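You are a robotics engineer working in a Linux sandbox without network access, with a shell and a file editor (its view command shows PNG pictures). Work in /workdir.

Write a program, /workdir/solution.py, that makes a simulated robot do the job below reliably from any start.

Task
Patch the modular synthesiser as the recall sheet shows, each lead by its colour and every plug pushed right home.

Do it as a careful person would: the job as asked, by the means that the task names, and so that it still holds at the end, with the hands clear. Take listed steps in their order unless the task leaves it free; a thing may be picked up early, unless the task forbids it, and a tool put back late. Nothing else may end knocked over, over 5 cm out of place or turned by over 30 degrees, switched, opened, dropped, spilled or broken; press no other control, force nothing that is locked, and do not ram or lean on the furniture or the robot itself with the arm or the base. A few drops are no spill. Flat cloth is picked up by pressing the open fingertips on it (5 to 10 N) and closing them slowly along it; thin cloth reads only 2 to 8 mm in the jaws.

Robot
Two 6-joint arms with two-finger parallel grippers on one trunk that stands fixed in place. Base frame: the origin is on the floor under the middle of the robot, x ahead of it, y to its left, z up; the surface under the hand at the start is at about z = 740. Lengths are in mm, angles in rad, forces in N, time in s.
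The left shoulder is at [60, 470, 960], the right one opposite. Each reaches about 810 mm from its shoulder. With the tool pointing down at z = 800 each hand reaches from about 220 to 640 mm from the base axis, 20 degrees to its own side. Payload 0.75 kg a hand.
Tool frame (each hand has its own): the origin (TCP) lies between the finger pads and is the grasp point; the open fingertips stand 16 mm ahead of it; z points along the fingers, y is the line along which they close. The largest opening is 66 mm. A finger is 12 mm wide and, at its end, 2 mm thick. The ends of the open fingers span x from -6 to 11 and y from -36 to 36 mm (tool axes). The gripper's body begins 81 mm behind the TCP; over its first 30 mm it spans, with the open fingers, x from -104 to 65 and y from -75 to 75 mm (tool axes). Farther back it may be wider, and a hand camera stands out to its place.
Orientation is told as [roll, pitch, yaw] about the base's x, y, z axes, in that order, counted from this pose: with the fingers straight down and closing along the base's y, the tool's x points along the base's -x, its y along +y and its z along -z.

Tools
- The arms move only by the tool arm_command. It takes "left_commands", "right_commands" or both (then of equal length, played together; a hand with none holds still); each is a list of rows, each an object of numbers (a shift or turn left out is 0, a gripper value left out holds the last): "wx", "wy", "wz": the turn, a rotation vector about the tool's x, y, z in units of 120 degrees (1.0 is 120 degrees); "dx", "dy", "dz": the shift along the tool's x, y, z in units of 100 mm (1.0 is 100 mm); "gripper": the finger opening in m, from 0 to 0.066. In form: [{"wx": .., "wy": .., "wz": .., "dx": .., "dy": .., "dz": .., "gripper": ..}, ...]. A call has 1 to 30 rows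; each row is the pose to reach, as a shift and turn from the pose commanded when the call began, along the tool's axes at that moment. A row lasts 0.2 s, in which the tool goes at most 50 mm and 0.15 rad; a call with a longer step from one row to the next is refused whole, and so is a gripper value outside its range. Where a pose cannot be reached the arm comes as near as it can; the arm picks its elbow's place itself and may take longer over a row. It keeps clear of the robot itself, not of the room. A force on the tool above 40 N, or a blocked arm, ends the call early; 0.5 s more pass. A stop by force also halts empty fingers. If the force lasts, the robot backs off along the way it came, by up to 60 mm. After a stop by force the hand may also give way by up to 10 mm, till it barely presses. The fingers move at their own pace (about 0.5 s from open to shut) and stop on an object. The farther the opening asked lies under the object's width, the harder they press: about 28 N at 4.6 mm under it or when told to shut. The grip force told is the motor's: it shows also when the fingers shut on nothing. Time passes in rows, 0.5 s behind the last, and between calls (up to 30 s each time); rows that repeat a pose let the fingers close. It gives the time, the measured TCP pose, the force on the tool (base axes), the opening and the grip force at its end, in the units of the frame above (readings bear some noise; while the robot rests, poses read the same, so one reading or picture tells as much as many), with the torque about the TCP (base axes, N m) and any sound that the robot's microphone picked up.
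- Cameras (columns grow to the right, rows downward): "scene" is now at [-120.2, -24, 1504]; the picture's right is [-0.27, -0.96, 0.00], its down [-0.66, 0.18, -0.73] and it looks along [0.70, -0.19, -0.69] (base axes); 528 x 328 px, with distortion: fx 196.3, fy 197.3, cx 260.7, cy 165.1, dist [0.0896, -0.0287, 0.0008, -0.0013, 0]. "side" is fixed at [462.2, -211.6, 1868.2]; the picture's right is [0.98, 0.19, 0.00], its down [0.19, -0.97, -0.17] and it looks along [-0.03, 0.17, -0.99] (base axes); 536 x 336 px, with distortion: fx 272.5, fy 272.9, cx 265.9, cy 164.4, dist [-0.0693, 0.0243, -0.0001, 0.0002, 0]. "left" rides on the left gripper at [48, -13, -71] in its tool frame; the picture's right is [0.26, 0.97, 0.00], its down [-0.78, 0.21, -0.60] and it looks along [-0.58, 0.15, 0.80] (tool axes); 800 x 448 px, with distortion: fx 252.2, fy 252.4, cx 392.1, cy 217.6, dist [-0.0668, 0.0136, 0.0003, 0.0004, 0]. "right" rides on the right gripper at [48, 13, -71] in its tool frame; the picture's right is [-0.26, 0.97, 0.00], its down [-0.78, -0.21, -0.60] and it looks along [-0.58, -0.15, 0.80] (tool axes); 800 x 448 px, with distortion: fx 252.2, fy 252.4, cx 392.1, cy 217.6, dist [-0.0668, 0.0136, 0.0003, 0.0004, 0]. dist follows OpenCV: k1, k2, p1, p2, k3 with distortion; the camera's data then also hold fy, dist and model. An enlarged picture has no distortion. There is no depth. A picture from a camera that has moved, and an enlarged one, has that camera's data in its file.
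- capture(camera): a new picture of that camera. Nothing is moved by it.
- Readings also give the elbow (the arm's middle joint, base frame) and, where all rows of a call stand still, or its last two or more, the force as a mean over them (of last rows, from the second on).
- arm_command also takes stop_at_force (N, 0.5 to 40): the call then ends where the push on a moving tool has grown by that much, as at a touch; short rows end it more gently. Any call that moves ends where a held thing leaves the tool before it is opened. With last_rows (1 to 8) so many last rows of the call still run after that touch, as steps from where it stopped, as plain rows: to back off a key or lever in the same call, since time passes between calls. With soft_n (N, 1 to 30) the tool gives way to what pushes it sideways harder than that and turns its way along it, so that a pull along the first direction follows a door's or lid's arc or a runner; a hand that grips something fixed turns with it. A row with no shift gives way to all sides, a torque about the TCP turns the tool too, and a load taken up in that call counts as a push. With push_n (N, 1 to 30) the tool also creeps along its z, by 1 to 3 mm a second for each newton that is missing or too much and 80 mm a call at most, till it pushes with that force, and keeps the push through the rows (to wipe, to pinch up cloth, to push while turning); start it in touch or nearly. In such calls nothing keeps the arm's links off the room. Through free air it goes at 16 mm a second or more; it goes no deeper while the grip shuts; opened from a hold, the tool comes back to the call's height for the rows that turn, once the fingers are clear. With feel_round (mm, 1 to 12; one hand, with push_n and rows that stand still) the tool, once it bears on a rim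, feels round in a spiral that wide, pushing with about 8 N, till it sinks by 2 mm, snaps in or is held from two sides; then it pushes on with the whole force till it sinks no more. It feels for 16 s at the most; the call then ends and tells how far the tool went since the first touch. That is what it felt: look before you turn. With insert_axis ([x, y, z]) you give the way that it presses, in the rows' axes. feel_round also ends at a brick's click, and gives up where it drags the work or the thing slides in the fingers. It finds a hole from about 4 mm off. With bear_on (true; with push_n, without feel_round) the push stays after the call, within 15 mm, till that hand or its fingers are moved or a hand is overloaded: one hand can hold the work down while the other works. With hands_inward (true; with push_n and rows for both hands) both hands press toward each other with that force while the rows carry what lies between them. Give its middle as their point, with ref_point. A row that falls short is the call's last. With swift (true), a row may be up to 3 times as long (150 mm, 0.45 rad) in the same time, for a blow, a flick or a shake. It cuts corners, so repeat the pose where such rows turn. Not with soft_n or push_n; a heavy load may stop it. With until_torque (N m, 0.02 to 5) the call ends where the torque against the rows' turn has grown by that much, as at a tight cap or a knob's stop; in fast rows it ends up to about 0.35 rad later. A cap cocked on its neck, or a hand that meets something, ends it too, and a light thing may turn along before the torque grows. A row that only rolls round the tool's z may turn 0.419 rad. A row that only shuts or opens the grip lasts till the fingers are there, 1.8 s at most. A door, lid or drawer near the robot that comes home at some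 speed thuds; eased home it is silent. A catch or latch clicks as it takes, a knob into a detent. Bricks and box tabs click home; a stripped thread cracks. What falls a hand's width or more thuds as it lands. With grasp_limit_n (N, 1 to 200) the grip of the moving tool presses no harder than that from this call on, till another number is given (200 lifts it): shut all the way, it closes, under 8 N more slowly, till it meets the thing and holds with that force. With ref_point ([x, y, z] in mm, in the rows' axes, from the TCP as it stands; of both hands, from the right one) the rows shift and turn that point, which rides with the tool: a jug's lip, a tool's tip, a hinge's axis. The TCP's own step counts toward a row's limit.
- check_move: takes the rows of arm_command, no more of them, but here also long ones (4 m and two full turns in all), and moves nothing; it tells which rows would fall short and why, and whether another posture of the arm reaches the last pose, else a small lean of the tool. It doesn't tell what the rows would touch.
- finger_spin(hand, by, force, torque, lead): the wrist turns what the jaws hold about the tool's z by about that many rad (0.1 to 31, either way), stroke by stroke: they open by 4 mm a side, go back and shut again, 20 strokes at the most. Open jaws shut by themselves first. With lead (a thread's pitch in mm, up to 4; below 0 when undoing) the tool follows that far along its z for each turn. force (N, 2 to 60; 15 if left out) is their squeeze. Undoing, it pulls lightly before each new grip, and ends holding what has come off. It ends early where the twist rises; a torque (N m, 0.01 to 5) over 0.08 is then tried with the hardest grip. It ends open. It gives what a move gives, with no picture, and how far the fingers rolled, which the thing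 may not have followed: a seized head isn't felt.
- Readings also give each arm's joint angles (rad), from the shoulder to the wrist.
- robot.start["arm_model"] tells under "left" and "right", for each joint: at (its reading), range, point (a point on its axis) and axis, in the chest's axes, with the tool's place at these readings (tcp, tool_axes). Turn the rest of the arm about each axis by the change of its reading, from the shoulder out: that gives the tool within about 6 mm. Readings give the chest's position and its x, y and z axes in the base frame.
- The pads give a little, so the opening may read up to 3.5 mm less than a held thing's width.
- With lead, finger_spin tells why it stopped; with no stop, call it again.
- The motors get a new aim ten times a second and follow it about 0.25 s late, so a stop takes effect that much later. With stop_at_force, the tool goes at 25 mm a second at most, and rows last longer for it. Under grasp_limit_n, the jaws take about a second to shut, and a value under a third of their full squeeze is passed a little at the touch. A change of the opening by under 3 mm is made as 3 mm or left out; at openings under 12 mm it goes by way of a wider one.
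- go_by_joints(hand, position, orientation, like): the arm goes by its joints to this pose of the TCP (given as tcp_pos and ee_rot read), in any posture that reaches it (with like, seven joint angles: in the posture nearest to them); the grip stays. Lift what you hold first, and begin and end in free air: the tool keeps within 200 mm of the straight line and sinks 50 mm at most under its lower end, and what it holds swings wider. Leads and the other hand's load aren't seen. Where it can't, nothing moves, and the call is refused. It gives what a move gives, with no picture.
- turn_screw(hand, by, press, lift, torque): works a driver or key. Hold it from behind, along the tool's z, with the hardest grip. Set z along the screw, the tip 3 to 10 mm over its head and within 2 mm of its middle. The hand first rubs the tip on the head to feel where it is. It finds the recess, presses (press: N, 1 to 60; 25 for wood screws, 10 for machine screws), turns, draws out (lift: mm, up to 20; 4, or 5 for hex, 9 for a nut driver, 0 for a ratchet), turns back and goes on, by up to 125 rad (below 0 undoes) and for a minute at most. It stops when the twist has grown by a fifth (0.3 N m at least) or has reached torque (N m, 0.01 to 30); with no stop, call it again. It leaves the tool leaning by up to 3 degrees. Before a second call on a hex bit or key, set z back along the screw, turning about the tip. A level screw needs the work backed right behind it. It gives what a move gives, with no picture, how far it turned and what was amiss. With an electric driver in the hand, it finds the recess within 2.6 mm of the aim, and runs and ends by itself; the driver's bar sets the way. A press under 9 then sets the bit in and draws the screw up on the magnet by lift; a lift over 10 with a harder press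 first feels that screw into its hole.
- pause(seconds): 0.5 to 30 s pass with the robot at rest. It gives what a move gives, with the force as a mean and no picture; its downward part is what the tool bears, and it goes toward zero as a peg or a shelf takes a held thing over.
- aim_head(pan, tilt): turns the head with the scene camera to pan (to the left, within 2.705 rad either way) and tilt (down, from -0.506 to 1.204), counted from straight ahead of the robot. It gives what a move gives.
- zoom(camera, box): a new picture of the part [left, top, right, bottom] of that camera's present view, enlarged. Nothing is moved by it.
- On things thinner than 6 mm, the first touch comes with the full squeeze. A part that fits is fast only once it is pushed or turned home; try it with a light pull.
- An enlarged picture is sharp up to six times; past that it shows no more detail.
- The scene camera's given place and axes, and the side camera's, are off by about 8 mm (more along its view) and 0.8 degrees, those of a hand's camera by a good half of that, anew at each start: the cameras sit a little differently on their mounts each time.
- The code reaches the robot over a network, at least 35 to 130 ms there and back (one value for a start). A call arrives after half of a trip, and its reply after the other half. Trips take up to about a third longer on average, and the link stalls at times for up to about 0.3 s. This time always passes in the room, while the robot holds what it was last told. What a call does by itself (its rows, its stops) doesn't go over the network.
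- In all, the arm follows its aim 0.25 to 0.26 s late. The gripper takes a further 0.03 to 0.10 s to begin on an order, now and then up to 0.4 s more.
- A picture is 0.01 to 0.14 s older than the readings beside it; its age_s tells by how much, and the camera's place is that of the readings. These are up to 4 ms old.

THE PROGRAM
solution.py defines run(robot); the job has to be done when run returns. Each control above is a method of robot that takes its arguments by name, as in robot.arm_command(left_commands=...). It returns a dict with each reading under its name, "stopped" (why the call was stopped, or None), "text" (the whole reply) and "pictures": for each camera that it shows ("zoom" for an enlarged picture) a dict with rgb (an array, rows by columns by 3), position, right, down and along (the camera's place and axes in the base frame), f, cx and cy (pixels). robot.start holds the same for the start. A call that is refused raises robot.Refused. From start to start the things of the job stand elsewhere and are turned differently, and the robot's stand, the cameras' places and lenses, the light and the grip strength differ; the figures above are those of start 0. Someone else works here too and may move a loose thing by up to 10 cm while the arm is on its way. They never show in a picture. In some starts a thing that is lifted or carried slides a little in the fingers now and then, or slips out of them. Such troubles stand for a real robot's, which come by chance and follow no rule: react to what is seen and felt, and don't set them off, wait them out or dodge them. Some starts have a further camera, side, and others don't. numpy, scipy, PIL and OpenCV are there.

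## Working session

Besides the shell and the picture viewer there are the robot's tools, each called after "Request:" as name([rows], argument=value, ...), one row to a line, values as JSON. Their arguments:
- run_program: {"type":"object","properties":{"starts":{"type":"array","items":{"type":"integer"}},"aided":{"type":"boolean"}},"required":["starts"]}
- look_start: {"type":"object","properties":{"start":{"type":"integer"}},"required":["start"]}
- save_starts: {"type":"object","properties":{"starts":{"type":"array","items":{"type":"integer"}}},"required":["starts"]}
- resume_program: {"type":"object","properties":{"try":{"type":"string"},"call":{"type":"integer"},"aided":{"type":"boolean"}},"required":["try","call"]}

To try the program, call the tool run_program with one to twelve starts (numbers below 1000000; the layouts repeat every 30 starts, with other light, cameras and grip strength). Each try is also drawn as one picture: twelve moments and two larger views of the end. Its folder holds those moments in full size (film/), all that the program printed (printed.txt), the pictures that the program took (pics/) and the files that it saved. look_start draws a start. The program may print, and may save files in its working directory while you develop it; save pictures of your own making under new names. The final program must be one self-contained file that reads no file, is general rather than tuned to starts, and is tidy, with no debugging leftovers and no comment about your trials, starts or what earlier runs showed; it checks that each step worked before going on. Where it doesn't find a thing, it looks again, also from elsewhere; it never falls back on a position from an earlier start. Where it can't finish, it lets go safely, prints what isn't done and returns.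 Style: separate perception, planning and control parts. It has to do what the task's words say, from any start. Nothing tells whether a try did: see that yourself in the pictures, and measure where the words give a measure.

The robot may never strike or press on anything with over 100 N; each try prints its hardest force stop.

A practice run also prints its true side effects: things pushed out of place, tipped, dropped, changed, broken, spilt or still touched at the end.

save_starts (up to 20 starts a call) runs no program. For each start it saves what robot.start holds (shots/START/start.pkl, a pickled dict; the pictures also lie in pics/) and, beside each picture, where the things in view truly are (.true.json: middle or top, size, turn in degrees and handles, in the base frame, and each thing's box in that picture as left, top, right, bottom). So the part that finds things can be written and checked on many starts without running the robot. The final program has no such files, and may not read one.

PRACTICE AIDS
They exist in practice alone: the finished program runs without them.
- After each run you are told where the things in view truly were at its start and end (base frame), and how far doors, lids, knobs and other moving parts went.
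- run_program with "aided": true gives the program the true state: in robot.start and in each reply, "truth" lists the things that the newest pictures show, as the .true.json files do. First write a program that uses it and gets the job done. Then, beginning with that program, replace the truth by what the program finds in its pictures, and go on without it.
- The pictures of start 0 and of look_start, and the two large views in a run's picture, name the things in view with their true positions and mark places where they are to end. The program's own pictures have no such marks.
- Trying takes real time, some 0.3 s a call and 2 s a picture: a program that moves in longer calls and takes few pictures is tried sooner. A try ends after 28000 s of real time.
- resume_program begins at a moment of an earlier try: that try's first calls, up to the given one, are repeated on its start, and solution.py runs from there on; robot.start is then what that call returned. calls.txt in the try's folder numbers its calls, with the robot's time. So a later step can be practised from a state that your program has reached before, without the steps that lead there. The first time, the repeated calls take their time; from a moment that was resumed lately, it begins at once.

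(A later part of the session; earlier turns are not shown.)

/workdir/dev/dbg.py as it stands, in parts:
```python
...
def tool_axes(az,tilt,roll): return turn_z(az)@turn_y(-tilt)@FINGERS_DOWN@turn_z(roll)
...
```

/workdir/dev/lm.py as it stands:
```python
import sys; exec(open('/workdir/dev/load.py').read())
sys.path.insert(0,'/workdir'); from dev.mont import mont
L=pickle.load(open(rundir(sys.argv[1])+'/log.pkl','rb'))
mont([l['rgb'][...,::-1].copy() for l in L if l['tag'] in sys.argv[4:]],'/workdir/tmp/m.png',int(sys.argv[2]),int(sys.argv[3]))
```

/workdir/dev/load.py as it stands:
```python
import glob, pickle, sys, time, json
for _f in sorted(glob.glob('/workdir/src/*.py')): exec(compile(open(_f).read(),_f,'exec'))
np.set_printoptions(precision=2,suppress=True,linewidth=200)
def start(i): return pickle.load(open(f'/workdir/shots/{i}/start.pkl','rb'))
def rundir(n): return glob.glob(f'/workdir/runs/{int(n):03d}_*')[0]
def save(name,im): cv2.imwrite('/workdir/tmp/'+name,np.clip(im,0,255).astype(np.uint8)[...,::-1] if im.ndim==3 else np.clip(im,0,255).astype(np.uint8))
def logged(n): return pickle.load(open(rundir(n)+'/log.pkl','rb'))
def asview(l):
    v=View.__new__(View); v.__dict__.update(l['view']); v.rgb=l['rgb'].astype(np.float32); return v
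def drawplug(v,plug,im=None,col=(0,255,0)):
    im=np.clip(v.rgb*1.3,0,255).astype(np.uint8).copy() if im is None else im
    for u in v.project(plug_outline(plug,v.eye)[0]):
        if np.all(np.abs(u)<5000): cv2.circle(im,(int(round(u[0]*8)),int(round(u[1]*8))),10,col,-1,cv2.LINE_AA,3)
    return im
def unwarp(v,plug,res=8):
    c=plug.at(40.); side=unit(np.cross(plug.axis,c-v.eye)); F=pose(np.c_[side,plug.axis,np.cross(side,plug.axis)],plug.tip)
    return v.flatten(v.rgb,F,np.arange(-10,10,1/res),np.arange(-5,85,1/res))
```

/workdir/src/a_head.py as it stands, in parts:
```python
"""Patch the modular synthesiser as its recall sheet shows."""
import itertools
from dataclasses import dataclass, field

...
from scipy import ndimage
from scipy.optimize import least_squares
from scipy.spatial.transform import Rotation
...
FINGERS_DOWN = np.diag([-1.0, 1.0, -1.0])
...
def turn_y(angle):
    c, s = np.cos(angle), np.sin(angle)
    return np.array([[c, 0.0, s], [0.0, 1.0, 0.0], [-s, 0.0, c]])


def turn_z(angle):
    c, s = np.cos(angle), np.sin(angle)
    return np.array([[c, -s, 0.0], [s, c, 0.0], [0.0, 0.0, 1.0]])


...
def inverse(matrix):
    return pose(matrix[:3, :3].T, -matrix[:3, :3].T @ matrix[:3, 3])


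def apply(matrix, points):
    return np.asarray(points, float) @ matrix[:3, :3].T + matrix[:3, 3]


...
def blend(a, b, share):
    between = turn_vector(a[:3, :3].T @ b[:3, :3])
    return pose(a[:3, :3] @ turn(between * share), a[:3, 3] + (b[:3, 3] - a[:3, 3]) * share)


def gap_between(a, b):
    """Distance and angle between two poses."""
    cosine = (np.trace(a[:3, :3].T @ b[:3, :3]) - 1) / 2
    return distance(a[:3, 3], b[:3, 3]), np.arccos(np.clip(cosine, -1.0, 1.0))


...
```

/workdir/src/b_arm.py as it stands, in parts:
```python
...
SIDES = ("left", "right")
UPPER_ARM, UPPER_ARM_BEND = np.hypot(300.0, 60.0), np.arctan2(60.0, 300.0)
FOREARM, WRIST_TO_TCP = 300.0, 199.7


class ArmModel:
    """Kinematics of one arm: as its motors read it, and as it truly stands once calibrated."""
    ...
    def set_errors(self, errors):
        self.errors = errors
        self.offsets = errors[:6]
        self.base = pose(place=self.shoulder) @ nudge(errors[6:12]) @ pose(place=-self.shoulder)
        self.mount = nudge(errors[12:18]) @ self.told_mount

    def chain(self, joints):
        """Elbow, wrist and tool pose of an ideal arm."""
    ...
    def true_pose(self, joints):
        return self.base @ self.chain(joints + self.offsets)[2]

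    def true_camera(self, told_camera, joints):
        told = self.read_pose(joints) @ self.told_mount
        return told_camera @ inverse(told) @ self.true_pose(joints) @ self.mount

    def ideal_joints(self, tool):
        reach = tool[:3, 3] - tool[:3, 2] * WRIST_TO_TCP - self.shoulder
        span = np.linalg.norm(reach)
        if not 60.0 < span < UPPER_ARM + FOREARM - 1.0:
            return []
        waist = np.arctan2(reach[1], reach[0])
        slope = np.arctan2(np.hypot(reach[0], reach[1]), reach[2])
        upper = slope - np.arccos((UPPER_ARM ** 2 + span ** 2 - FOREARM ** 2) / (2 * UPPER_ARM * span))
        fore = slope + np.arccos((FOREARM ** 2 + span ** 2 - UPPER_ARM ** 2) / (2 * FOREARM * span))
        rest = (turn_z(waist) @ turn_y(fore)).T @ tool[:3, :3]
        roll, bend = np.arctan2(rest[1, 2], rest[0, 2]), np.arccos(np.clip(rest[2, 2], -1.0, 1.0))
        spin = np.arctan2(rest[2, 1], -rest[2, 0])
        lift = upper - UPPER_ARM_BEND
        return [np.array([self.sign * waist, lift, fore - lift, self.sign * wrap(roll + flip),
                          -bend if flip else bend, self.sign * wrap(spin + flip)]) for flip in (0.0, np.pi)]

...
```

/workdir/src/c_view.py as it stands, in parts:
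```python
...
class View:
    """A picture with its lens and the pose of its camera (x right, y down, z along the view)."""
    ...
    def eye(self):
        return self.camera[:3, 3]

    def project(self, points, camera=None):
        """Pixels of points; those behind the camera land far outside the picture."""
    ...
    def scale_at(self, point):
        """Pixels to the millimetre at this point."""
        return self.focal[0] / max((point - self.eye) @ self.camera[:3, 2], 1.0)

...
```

```bash
cd /workdir; cat runs/016*/printed.txt | head -13;  python3 dev/lm.py 16 2 600 in inz
```

```text
     tip-jack [-2.11 -0.25 -4.11] axis [3.15 0.47] q 0.81 0.53 [([513.0, -130.0, 832.0], 2)]
0 [ 2.35  0.8  -0.08] [ 0.14 -0.33 -0.12] F [-2.1 -2.5  2.5] [-100.  130.   20.] None
[]      defl [-1.8   2.74 -8.04  2.65  2.25 -3.15] tau [-0.4  -0.86  0.39  0.04  0.21 -0.05]
     tip-jack [-1.77 -0.16 -4.43] axis [3.96 0.54] q 0.78 0.56 [([514.0, -130.0, 832.0], 3)]
0 [ 2.21  0.69 -1.93] [ 0.14 -0.32 -0.05] F [-1.  -1.7  2.3] [-40.  50. -10.] None
[]      defl [-1.17  2.05 -7.8   2.81  1.13 -2.18] tau [-0.44 -1.   -0.1   0.01  0.28 -0.01]
     tip-jack [ 0.53  0.45 -6.05] axis [ 1.07 -0.04] q 0.81 0.53 [([514.0, -130.0, 831.0], 3)]
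0 [ 2.65  0.59 -2.5 ] [ 0.29 -0.46 -0.01] F [-0.9 -1.6  2. ] [-80.  50.  30.] None
[]      defl [ -3.58   0.44  -6.71 -16.28   3.18  12.03] tau [-0.39 -0.82 -0.01 -0.03  0.24 -0.06]
     tip-jack [ 1.7   0.62 -6.77] axis [ 0.68 -0.14] q 0.75 0.54 [([514.0, -130.0, 830.0], 4)]
4 [ 2.46  0.52 -4.55] [ 0.37 -0.43 -0.26] F [-2.9 -3.1  6. ] [-190.  140.   30.] None
[]      defl [ -2.87  -4.35 -10.81 -32.82   6.51  27.52] tau [-0.41 -2.63 -0.43 -0.11  0.52 -0.12]
     tip-jack [ 0.4   0.08 -8.59] axis [ 1.92 -0.26] q 0.81 0.55 [([514.0, -131.0, 828.0], 4)]
```

View /workdir/tmp/m.png

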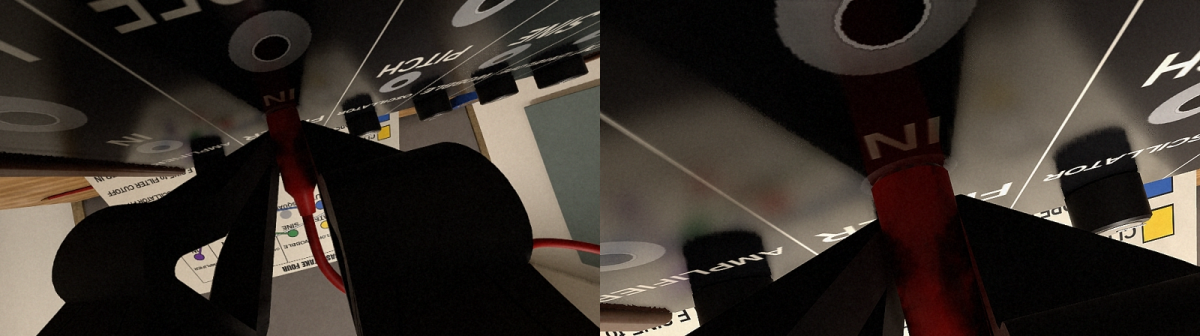

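```bash
cd /workdir; cat runs/016*/printed.txt | sed -n 14,19p
```

```text
8 [ 2.58  0.64 -4.62] [ 0.37 -0.44 -0.37] F [-5.5 -5.2 12.8] [-220.   60.   40.] None
[]      defl [  0.29 -17.85 -17.9  -17.06  13.48   5.12] tau [-0.5  -6.07 -1.69 -0.3   1.15 -0.17]
     tip-jack [ 0.7   0.19 -8.72] axis [ 1.79 -0.28] q 0.87 0.54 [([514.0, -130.0, 828.0], 4)]
12 [  0.5   -0.41 -12.38] [ 0.13  0.75 -0.6 ] F [2.8 1.3 7.1] [ -30. -170.  -40.] None
[]      defl [ -1.14 -14.65 -25.29  -2.6   10.07  -6.19] tau [-0.45 -4.44 -3.59 -0.45  1.02 -0.04]
     tip-jack [ -2.34   0.16 -15.89] axis [ 1.41 -1.5 ] q 0.81 0.00 [([512.0, -131.0, 820.0], 2)]
```

```bash
cd /workdir; python3 - <<'E'
s=open('src/b_arm.py').read()
a=s.index('    def ideal_joints'); 
s=s[:a]+'''    def posture(self, tool, margin=0.08):
        """The joint readings that truly put the tool at this pose, or None if they lie too near a limit."""
        tool = inverse(self.base) @ tool
        x, y, z = tool[:3, 3] - tool[:3, 2] * WRIST_TO_TCP - self.shoulder
        span = math.hypot(x, y, z)
        if not 60.0 < span < UPPER_ARM + FOREARM - 1.0:
            return None
        waist, slope = math.atan2(y, x), math.atan2(math.hypot(x, y), z)
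        lift = slope - math.acos((UPPER_ARM ** 2 + span ** 2 - FOREARM ** 2) / (2 * UPPER_ARM * span)) - UPPER_ARM_BEND
        fore = slope + math.acos((FOREARM ** 2 + span ** 2 - UPPER_ARM ** 2) / (2 * FOREARM * span))
        rest = (turn_z(waist) @ turn_y(fore)).T @ tool[:3, :3]
        joints = np.array([self.sign * waist, lift, fore - lift, self.sign * math.atan2(rest[1, 2], rest[0, 2]),
                           math.acos(min(max(rest[2, 2], -1.0), 1.0)),
                           self.sign * math.atan2(rest[2, 1], -rest[2, 0])]) - self.offsets
        return joints if self.margin(joints) > margin else None

    def margin(self, joints):
        """How far the posture is from the joints' stops, a stretched elbow, a straight wrist and an upturned hand."""
        return min((joints - self.low).min(), (self.high - joints).min(), joints[2] - UPPER_ARM_BEND - 0.2,
                   joints[4] - 0.12, joints[4] + self.offsets[4] - 0.12, np.pi - abs(joints[3] + joints[5]))

    def line(self, joints, target, margin=0.02):
        """The postures along a straight line to a true pose, or None if the arm can't follow it."""
        here, path = self.true_pose(joints), [joints]
        shift, angle = gap_between(here, target)
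        count = int(max(shift / 12.0, angle / 0.08)) + 1
        for step in range(count):
            path.append(self.posture(blend(here, target, (step + 1) / count), margin))
            if path[-1] is None or np.abs(path[-1] - path[-2]).max() > 0.5:
                return None
        return path[1:]

    def give(self, joints, force):
        """How far the joints' aims must lead the joints for the tool to push with this force."""
        here = self.true_pose(joints)[:3, 3]
        levers = np.array([self.true_pose(joints + step)[:3, 3] - here for step in 1e-4 * np.eye(6)]) / 1e-4
        return levers @ force / JOINT_STIFFNESS


'''
s=s.replace("FOREARM, WRIST_TO_TCP = 300.0, 199.7\n","FOREARM, WRIST_TO_TCP = 300.0, 199.7\nJOINT_STIFFNESS = 1000 * np.array([180.0, 270.0, 230.0, 24.0, 98.0, 20.0])  # N mm per rad\n")
open('src/b_arm.py','w').write(s)
s=open('src/a_head.py').read()
s=s.replace("import itertools\n","import functools\nimport itertools\nimport math\n").replace("c, s = np.cos(angle), np.sin(angle)","c, s = math.cos(angle), math.sin(angle)")
s+='''def tool_axes(azimuth, tilt, roll):
    """Axes of a tool that leans from straight down toward an azimuth, and is rolled about its fingers."""
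    return turn_z(azimuth) @ turn_y(-tilt) @ FINGERS_DOWN @ turn_z(roll)


'''
open('src/a_head.py','w').write(s)
E
cat > src/k_room.py <<'E'
# --------------------------------------------------------------------------------------------------
# Planning: what the arms must keep clear of (a body is a set of balls: x, y, z, radius)
# --------------------------------------------------------------------------------------------------

FINGER_BALLS = np.array([(3.0, 1.0, 12.5, 3.0), (4.5, 2.5, 3.0, 4.0), (7.0, 5.0, -9.0, 6.0), (11.0, 8.0, -24.0, 9.0),
                         (16.0, 12.0, -42.0, 12.0), (16.0, 14.0, -62.0, 14.0)])
BODY_BALLS = np.array([(x, y, -96.0, 16.0) for x in (-12.0, 12.0) for y in (-60.0, -30.0, 0.0, 30.0, 60.0)]
                      + [(-82.0, y, -120.0, 28.0) for y in (-8.0, 8.0)]
                      + [(-45.0, 0.0, -122.0, 20.0), (0.0, 0.0, -130.0, 36.0), (0.0, 0.0, -170.0, 36.0)])


@functools.lru_cache(maxsize=None)
def hand_balls(sign, gap):
    """The gripper in its tool frame, fingertips first."""
    fingers = [ball * [x, y, 1, 1] + [0, y * gap / 2, 0, 0] for ball in FINGER_BALLS for x in (-1, 1) for y in (-1, 1)]
    return np.vstack([fingers, BODY_BALLS, [(52.0, 13.0 * sign, -88.0, 18.0)]])


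def moved_balls(matrix, balls):
    return np.c_[apply(matrix, balls[:, :3]), balls[:, 3]]


def rod(start, end, radius, count):
    return np.c_[np.linspace(start, end, count), np.full(count, radius)]


def arm_balls(model, joints, gap):
    elbow, wrist, tool = model.chain(joints + model.offsets)
    return moved_balls(model.base, np.vstack([moved_balls(tool, hand_balls(model.sign, round(gap))),
                                              rod(wrist, elbow, 38.0, 7)]))


def apart(balls, others):
    """The least gap between two bodies."""
    return (cdist(balls[:, :3], others[:, :3]) - balls[:, 3:] - others[:, 3]).min() if len(others) else np.inf


E
sed -i 's/^from scipy.optimize import least_squares/from scipy.optimize import least_squares\nfrom scipy.spatial.distance import cdist/' src/a_head.py
cat > dev/balls.py <<'E'
exec(open('dev/load.py').read())
s0=start(0); arms={s:ArmModel(s,s0) for s in SIDES}; cal=pickle.load(open('tmp/cal0.pkl','rb'))[0]
for s in SIDES: arms[s].set_errors(cal['err'][s])
ims=[]
for l in logged(4):
    if l['tag']=='grip':
        v=View(l['pic']); J={s:np.delete(np.array(l['state'][s+'_joint angles']),2) for s in SIDES}; v.camera=arms['left'].true_camera(v.told,J['left'])
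        im=np.clip(255*(v.rgb/255)**.55,0,255).astype(np.uint8).copy(); raw=im.copy()
        for b in arm_balls(arms['right'],J['right'],l['state']['right_finger_gap']):
            u=v.project(b[:3]); cv2.circle(im,(int(u[0]),int(u[1])),int(b[3]*v.scale_at(b[:3])),(0,255,0),1)
        ims.append(im)
save('m.png',np.hstack(ims))
E
python3 dev/balls.py
```

```text
(no output)
```

View /workdir/tmp/m.png

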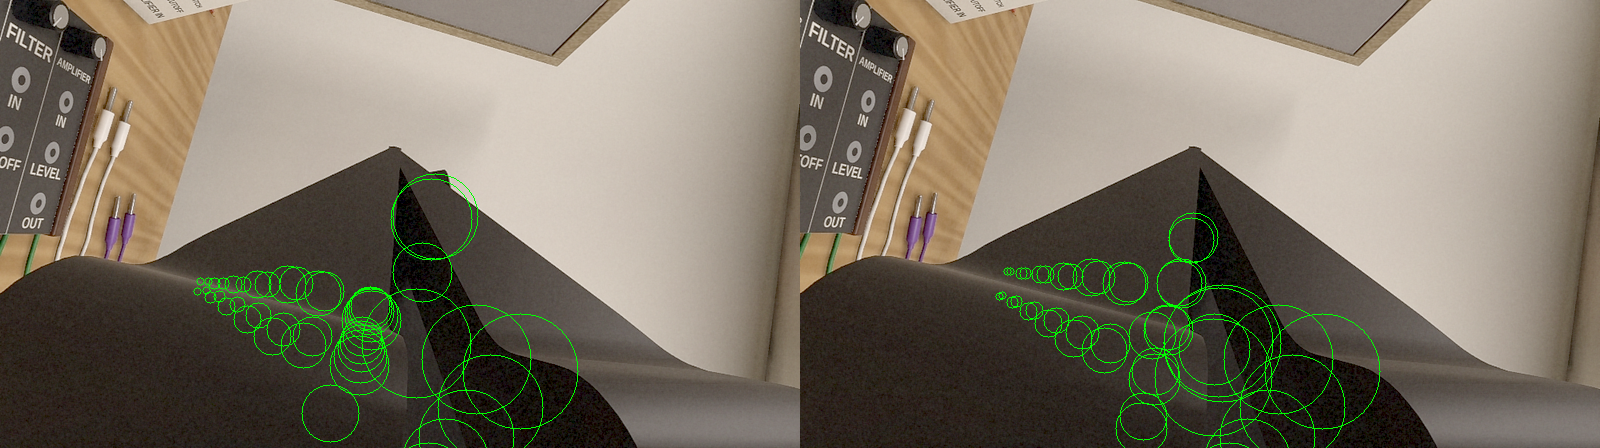

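```bash
cd /workdir; ls -la . src dev runs; wc -l src/*.py dev/*.py
```

```text
.:
total 80
drwxr-xr-x  9 agent agent  4096 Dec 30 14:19 .
drwxr-xr-x 22 root  root   4096 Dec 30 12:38 ..
drwxr-xr-x  2 agent agent  4096 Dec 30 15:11 dev
drwxr-xr-x  2 agent agent  4096 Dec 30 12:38 pics
drwxr-xr-x 16 agent agent  4096 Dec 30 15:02 runs
drwxr-xr-x 32 agent agent  4096 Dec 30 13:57 shots
-rw-r--r--  1 agent agent 42974 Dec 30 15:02 solution.py
drwxr-xr-x  2 agent agent  4096 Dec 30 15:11 src
drwxr-xr-x  3 agent agent  4096 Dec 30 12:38 start0
drwxr-xr-x  2 agent agent  4096 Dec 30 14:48 tmp

dev:
total 108
drwxr-xr-x 2 agent agent 4096 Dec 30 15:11 .
drwxr-xr-x 9 agent agent 4096 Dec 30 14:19 ..
-rw-r--r-- 1 agent agent  634 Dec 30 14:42 an9.py
-rw-r--r-- 1 agent agent  719 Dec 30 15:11 balls.py
-rw-r--r-- 1 agent agent 1321 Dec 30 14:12 cam.py
-rw-r--r-- 1 agent agent 6007 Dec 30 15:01 dbg.py
-rw-r--r-- 1 agent agent 2116 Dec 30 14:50 ex10.py
-rw-r--r-- 1 agent agent 1593 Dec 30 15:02 ex11.py
-rw-r--r-- 1 agent agent 1251 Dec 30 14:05 ex2.py
-rw-r--r-- 1 agent agent  978 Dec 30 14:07 ex3.py
-rw-r--r-- 1 agent agent 1086 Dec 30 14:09 ex4.py
-rw-r--r-- 1 agent agent 1626 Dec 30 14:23 ex5.py
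-rw-r--r-- 1 agent agent 1244 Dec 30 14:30 ex6.py
-rw-r--r-- 1 agent agent 1013 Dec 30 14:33 ex7.py
-rw-r--r-- 1 agent agent 1180 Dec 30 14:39 ex8.py
-rw-r--r-- 1 agent agent 1080 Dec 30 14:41 ex9.py
-rw-r--r-- 1 agent agent 4931 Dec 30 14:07 kin.py
-rw-r--r-- 1 agent agent  296 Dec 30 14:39 lm.py
-rw-r--r-- 1 agent agent 1198 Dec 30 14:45 load.py
-rw-r--r-- 1 agent agent 1243 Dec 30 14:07 mont.py
-rw-r--r-- 1 agent agent 2983 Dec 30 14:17 pan0.py
-rw-r--r-- 1 agent agent 1642 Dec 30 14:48 prof.py
-rw-r--r-- 1 agent agent 1193 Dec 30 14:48 recal0.py
-rw-r--r-- 1 agent agent 1201 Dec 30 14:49 ring.py
-rw-r--r-- 1 agent agent 1174 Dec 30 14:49 ring2.py

runs:
total 64
drwxr-xr-x 16 agent agent 4096 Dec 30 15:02 .
drwxr-xr-x  9 agent agent 4096 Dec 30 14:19 ..
drwxr-xr-x  4 agent agent 4096 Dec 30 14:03 003_start0
drwxr-xr-x  4 agent agent 4096 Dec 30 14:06 004_start0
drwxr-xr-x  4 agent agent 4096 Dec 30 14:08 005_start0
drwxr-xr-x  4 agent agent 4096 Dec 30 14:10 006_start0
drwxr-xr-x  4 agent agent 4096 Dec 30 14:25 007_start0
drwxr-xr-x  4 agent agent 4096 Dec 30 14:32 008_start0
drwxr-xr-x  4 agent agent 4096 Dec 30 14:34 009_start0
drwxr-xr-x  4 agent agent 4096 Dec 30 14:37 010_start0
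drwxr-xr-x  4 agent agent 4096 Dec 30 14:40 011_start0
drwxr-xr-x  3 agent agent 4096 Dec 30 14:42 012_start0
drwxr-xr-x  4 agent agent 4096 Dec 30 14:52 013_start0
drwxr-xr-x  4 agent agent 4096 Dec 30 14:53 014_start0
drwxr-xr-x  4 agent agent 4096 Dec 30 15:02 015_start0
drwxr-xr-x  4 agent agent 4096 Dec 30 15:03 016_start0

src:
total 60
drwxr-xr-x 2 agent agent 4096 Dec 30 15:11 .
drwxr-xr-x 9 agent agent 4096 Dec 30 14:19 ..
-rw-r--r-- 1 agent agent 2882 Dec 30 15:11 a_head.py
-rw-r--r-- 1 agent agent 4859 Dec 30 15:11 b_arm.py
-rw-r--r-- 1 agent agent 4284 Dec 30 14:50 c_view.py
-rw-r--r-- 1 agent agent 8803 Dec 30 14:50 d_panel.py
-rw-r--r-- 1 agent agent 7552 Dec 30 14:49 e_plug.py
-rw-r--r-- 1 agent agent 1763 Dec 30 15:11 k_room.py
-rw-r--r-- 1 agent agent 8045 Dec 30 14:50 m_rig.py
  109 src/a_head.py
   92 src/b_arm.py
   86 src/c_view.py
  162 src/d_panel.py
  137 src/e_plug.py
   37 src/k_room.py
  166 src/m_rig.py
   10 dev/an9.py
   12 dev/balls.py
   21 dev/cam.py
   86 dev/dbg.py
   27 dev/ex10.py
   18 dev/ex11.py
   18 dev/ex2.py
   17 dev/ex3.py
   22 dev/ex4.py
   20 dev/ex5.py
   18 dev/ex6.py
   17 dev/ex7.py
   15 dev/ex8.py
   19 dev/ex9.py
   86 dev/kin.py
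    4 dev/lm.py
   17 dev/load.py
   21 dev/mont.py
   49 dev/pan0.py
   25 dev/prof.py
   17 dev/recal0.py
   19 dev/ring.py
   16 dev/ring2.py
 1363 total
```

```bash
cd /workdir; cat src/a_head.py src/b_arm.py src/c_view.py
```

```text
"""Patch the modular synthesiser as its recall sheet shows."""
import functools
import itertools
import math
from dataclasses import dataclass, field

import cv2
import numpy as np
from scipy import ndimage
from scipy.optimize import least_squares
from scipy.spatial.distance import cdist
from scipy.spatial.transform import Rotation

# --------------------------------------------------------------------------------------------------
# Geometry (mm, rad; a pose is a 4 x 4 matrix)
# --------------------------------------------------------------------------------------------------

UP = np.array([0.0, 0.0, 1.0])
FINGERS_DOWN = np.diag([-1.0, 1.0, -1.0])
deg = np.radians


def unit(v):
    v = np.asarray(v, float)
    return v / np.linalg.norm(v, axis=-1, keepdims=True)


def distance(a, b):
    return np.linalg.norm(np.subtract(a, b), axis=-1)


def angle_between(a, b):
    return np.arccos(np.clip(unit(a) @ unit(b), -1.0, 1.0))


def ramp(value, low, high):
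    return np.clip((value - low) / (high - low), 0.0, 1.0)


def wrap(angle):
    return (angle + np.pi) % (2 * np.pi) - np.pi


def turn(vector):
    return cv2.Rodrigues(np.asarray(vector, float))[0]


def turn_vector(matrix):
    return Rotation.from_matrix(matrix).as_rotvec()


def turn_y(angle):
    c, s = math.cos(angle), math.sin(angle)
    return np.array([[c, 0.0, s], [0.0, 1.0, 0.0], [-s, 0.0, c]])


def turn_z(angle):
    c, s = math.cos(angle), math.sin(angle)
    return np.array([[c, -s, 0.0], [s, c, 0.0], [0.0, 0.0, 1.0]])


def turn_onto(a, b):
    """The smallest rotation that takes direction a to direction b."""
    axis = np.cross(unit(a), unit(b))
    return turn(axis / max(np.linalg.norm(axis), 1e-9) * angle_between(a, b))


def pose(axes=np.eye(3), place=(0.0, 0.0, 0.0)):
    matrix = np.eye(4)
    matrix[:3, :3], matrix[:3, 3] = axes, place
    return matrix


def inverse(matrix):
    return pose(matrix[:3, :3].T, -matrix[:3, :3].T @ matrix[:3, 3])


def apply(matrix, points):
    return np.asarray(points, float) @ matrix[:3, :3].T + matrix[:3, 3]


def shifted(matrix, shift):
    return pose(matrix[:3, :3], matrix[:3, 3] + shift)


def nudge(six):
    return pose(turn(six[:3]), six[3:])


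def blend(a, b, share):
    between = turn_vector(a[:3, :3].T @ b[:3, :3])
    return pose(a[:3, :3] @ turn(between * share), a[:3, 3] + (b[:3, 3] - a[:3, 3]) * share)


def gap_between(a, b):
    """Distance and angle between two poses."""
    cosine = (np.trace(a[:3, :3].T @ b[:3, :3]) - 1) / 2
    return distance(a[:3, 3], b[:3, 3]), np.arccos(np.clip(cosine, -1.0, 1.0))


def heading(azimuth):
    return np.array([np.cos(azimuth), np.sin(azimuth), 0.0])


def tool_axes(azimuth, tilt, roll):
    """Axes of a tool that leans from straight down toward an azimuth, and is rolled about its fingers."""
    return turn_z(azimuth) @ turn_y(-tilt) @ FINGERS_DOWN @ turn_z(roll)


# --------------------------------------------------------------------------------------------------
# Arm model
# --------------------------------------------------------------------------------------------------

SIDES = ("left", "right")
UPPER_ARM, UPPER_ARM_BEND = np.hypot(300.0, 60.0), np.arctan2(60.0, 300.0)
FOREARM, WRIST_TO_TCP = 300.0, 199.7
JOINT_STIFFNESS = 1000 * np.array([180.0, 270.0, 230.0, 24.0, 98.0, 20.0])  # N mm per rad


class ArmModel:
    """Kinematics of one arm: as its motors read it, and as it truly stands once calibrated."""

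    # joint offsets, turn and shift of the shoulder, turn and shift of the camera on its mount
    ERROR_SPREAD = np.r_[deg([1.5, 1.0, 1.0, 4.0, 3.0, 2.0]), deg([0.7, 0.7, 0.1]), [2.0] * 3,
                         deg([0.6] * 3), [3.0] * 3]

    def __init__(self, side, start):
        told = start["arm_model"][side]
        self.side = side
        self.sign = -1 if side == "left" else 1
        self.shoulder = np.add(start["chest position"], told["point"][1])
        self.low, self.high = np.delete(np.array(told["range"]), 2, axis=0).T
        along = unit([-0.5792, -0.1552 * self.sign, 0.8003])
        right = unit([-0.2588 * self.sign, 0.9659, 0.0])
        self.told_mount = pose(np.c_[right, np.cross(along, right), along], [48.0, 12.7 * self.sign, -70.8])
        self.set_errors(np.zeros(len(self.ERROR_SPREAD)))

    def set_errors(self, errors):
        self.errors = errors
        self.offsets = errors[:6]
        self.base = pose(place=self.shoulder) @ nudge(errors[6:12]) @ pose(place=-self.shoulder)
        self.mount = nudge(errors[12:18]) @ self.told_mount

    def chain(self, joints):
        """Elbow, wrist and tool pose of an ideal arm."""
        waist = turn_z(self.sign * joints[0])
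        elbow = self.shoulder + (waist @ turn_y(joints[1] + UPPER_ARM_BEND))[:, 2] * UPPER_ARM
        forearm = waist @ turn_y(joints[1] + joints[2])
        wrist = elbow + forearm[:, 2] * FOREARM
        axes = forearm @ turn_z(self.sign * joints[3]) @ turn_y(joints[4]) @ turn_z(self.sign * joints[5])
        return elbow, wrist, pose(axes, wrist + axes[:, 2] * WRIST_TO_TCP)

    def read_pose(self, joints):
        return self.chain(joints)[2]

    def true_pose(self, joints):
        return self.base @ self.chain(joints + self.offsets)[2]

    def true_camera(self, told_camera, joints):
        told = self.read_pose(joints) @ self.told_mount
        return told_camera @ inverse(told) @ self.true_pose(joints) @ self.mount

    def posture(self, tool, margin=0.08):
        """The joint readings that truly put the tool at this pose, or None if they lie too near a limit."""
        tool = inverse(self.base) @ tool
        x, y, z = tool[:3, 3] - tool[:3, 2] * WRIST_TO_TCP - self.shoulder
        span = math.hypot(x, y, z)
        if not 60.0 < span < UPPER_ARM + FOREARM - 1.0:
            return None
        waist, slope = math.atan2(y, x), math.atan2(math.hypot(x, y), z)
        lift = slope - math.acos((UPPER_ARM ** 2 + span ** 2 - FOREARM ** 2) / (2 * UPPER_ARM * span)) - UPPER_ARM_BEND
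        fore = slope + math.acos((FOREARM ** 2 + span ** 2 - UPPER_ARM ** 2) / (2 * FOREARM * span))
        rest = (turn_z(waist) @ turn_y(fore)).T @ tool[:3, :3]
        joints = np.array([self.sign * waist, lift, fore - lift, self.sign * math.atan2(rest[1, 2], rest[0, 2]),
                           math.acos(min(max(rest[2, 2], -1.0), 1.0)),
                           self.sign * math.atan2(rest[2, 1], -rest[2, 0])]) - self.offsets
        return joints if self.margin(joints) > margin else None

    def margin(self, joints):
        """How far the posture is from the joints' stops, a stretched elbow, a straight wrist and an upturned hand."""
        return min((joints - self.low).min(), (self.high - joints).min(), joints[2] - UPPER_ARM_BEND - 0.2,
                   joints[4] - 0.12, joints[4] + self.offsets[4] - 0.12, np.pi - abs(joints[3] + joints[5]))

    def line(self, joints, target, margin=0.02):
        """The postures along a straight line to a true pose, or None if the arm can't follow it."""
        here, path = self.true_pose(joints), [joints]
        shift, angle = gap_between(here, target)
        count = int(max(shift / 12.0, angle / 0.08)) + 1
        for step in range(count):
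            path.append(self.posture(blend(here, target, (step + 1) / count), margin))
            if path[-1] is None or np.abs(path[-1] - path[-2]).max() > 0.5:
                return None
        return path[1:]

    def give(self, joints, force):
        """How far the joints' aims must lead the joints for the tool to push with this force."""
        here = self.true_pose(joints)[:3, 3]
        levers = np.array([self.true_pose(joints + step)[:3, 3] - here for step in 1e-4 * np.eye(6)]) / 1e-4
        return levers @ force / JOINT_STIFFNESS


# --------------------------------------------------------------------------------------------------
# Perception: pictures
# --------------------------------------------------------------------------------------------------

class View:
    """A picture with its lens and the pose of its camera (x right, y down, z along the view)."""

    def __init__(self, picture):
        self.rgb = np.asarray(picture["rgb"], np.float32)
        self.size = np.array(self.rgb.shape[1::-1])
        self.focal = np.array([picture["f"], picture.get("fy") or picture["f"]], float)
        self.centre = np.array([picture["cx"], picture["cy"]], float)
        self.bend = np.zeros(5) if picture.get("dist") is None else np.asarray(picture["dist"], float)
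        u, _, v = np.linalg.svd(np.c_[picture["right"], picture["down"], picture["along"]])
        self.told = pose(u @ v, picture["position"])
        self.camera = self.told
        self.joints = None

    @property
    def eye(self):
        return self.camera[:3, 3]

    def project(self, points, camera=None):
        """Pixels of points; those behind the camera land far outside the picture."""
        local = apply(inverse(self.camera if camera is None else camera), points)
        depth = np.maximum(local[..., 2], 1e-3)
        x, y = np.clip(local[..., 0] / depth, -4, 4), np.clip(local[..., 1] / depth, -4, 4)
        k1, k2, p1, p2, k3 = self.bend
        r = np.minimum(x * x + y * y, 5.0)
        gain = 1 + r * (k1 + r * (k2 + r * k3))
        bent = np.stack([x * gain + 2 * p1 * x * y + p2 * (r + 2 * x * x),
                         y * gain + p1 * (r + 2 * y * y) + 2 * p2 * x * y], axis=-1)
        return np.where(local[..., 2:] > 1.0, bent * self.focal + self.centre, -1e4)

    def rays(self, pixels):
        pixels = np.asarray(pixels, float)
        lens = np.array([[self.focal[0], 0, self.centre[0]], [0, self.focal[1], self.centre[1]], [0, 0, 1]])
        flat = cv2.undistortPointsIter(pixels.reshape(-1, 1, 2), lens, self.bend, None, None,
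                                       (cv2.TERM_CRITERIA_COUNT, 30, 0)).reshape(-1, 2)
        return unit(np.c_[flat, np.ones(len(flat))] @ self.camera[:3, :3].T).reshape(pixels.shape[:-1] + (3,))

    def on_level(self, pixels, height):
        rays = self.rays(pixels)
        return self.eye + rays * ((height - self.eye[2]) / np.minimum(rays[..., 2:], -1e-6))

    def shows(self, points, border=0.0):
        pixels = self.project(points)
        return np.all((pixels >= border) & (pixels <= self.size - 1 - border), axis=-1)

    def scale_at(self, point):
        """Pixels to the millimetre at this point."""
        return self.focal[0] / max((point - self.eye) @ self.camera[:3, 2], 1.0)

    def flatten(self, image, frame, xs, ys):
        """The image as it lies on the x-y plane of a frame; rows follow xs, columns follow ys."""
        grid = np.stack(np.broadcast_arrays(xs[:, None], ys[None, :], 0.0), axis=-1)
        return sample(image, self.project(apply(frame, grid)))


def sample(image, pixels):
    """Image values at pixels (an array of two or three dimensions); zero outside the image."""
    pixels = np.asarray(pixels, np.float32)
    if pixels.ndim == 2:
        return sample(image, pixels[None])[0]
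    return cv2.remap(image, pixels[..., 0], pixels[..., 1], cv2.INTER_LINEAR)


def peak_offset(before, at, after):
    return (after - before) / np.maximum(2 * (2 * at - before - after), 1e-9)


HAND_LENS = {"rgb": np.zeros((448, 800, 3)), "f": 252.3, "cx": 392.1, "cy": 217.6, "dist": [-0.067, 0.014, 0, 0, 0],
             "position": [0, 0, 0], "right": [1, 0, 0], "down": [0, 1, 0], "along": [0, 0, 1]}
HAND_VIEW = View(HAND_LENS)


def zoom_box(camera, points, margin):
    """The part of a hand camera's picture that holds these points, with a margin in mm."""
    pixels, size = HAND_VIEW.project(points, camera), HAND_VIEW.size
    spare = margin * HAND_VIEW.focal[0] / distance(points, camera[:3, 3]).min()
    low, high = np.clip(pixels.min(axis=0) - spare, 0, size), np.clip(pixels.max(axis=0) + spare, 0, size)
    half = size * np.clip(((high - low) / size).max(), 1 / 6, 1.0) / 2
    middle = np.clip((low + high) / 2, half, size - half)
    return [int(edge) for edge in np.r_[middle - half, middle + half].round()]
```

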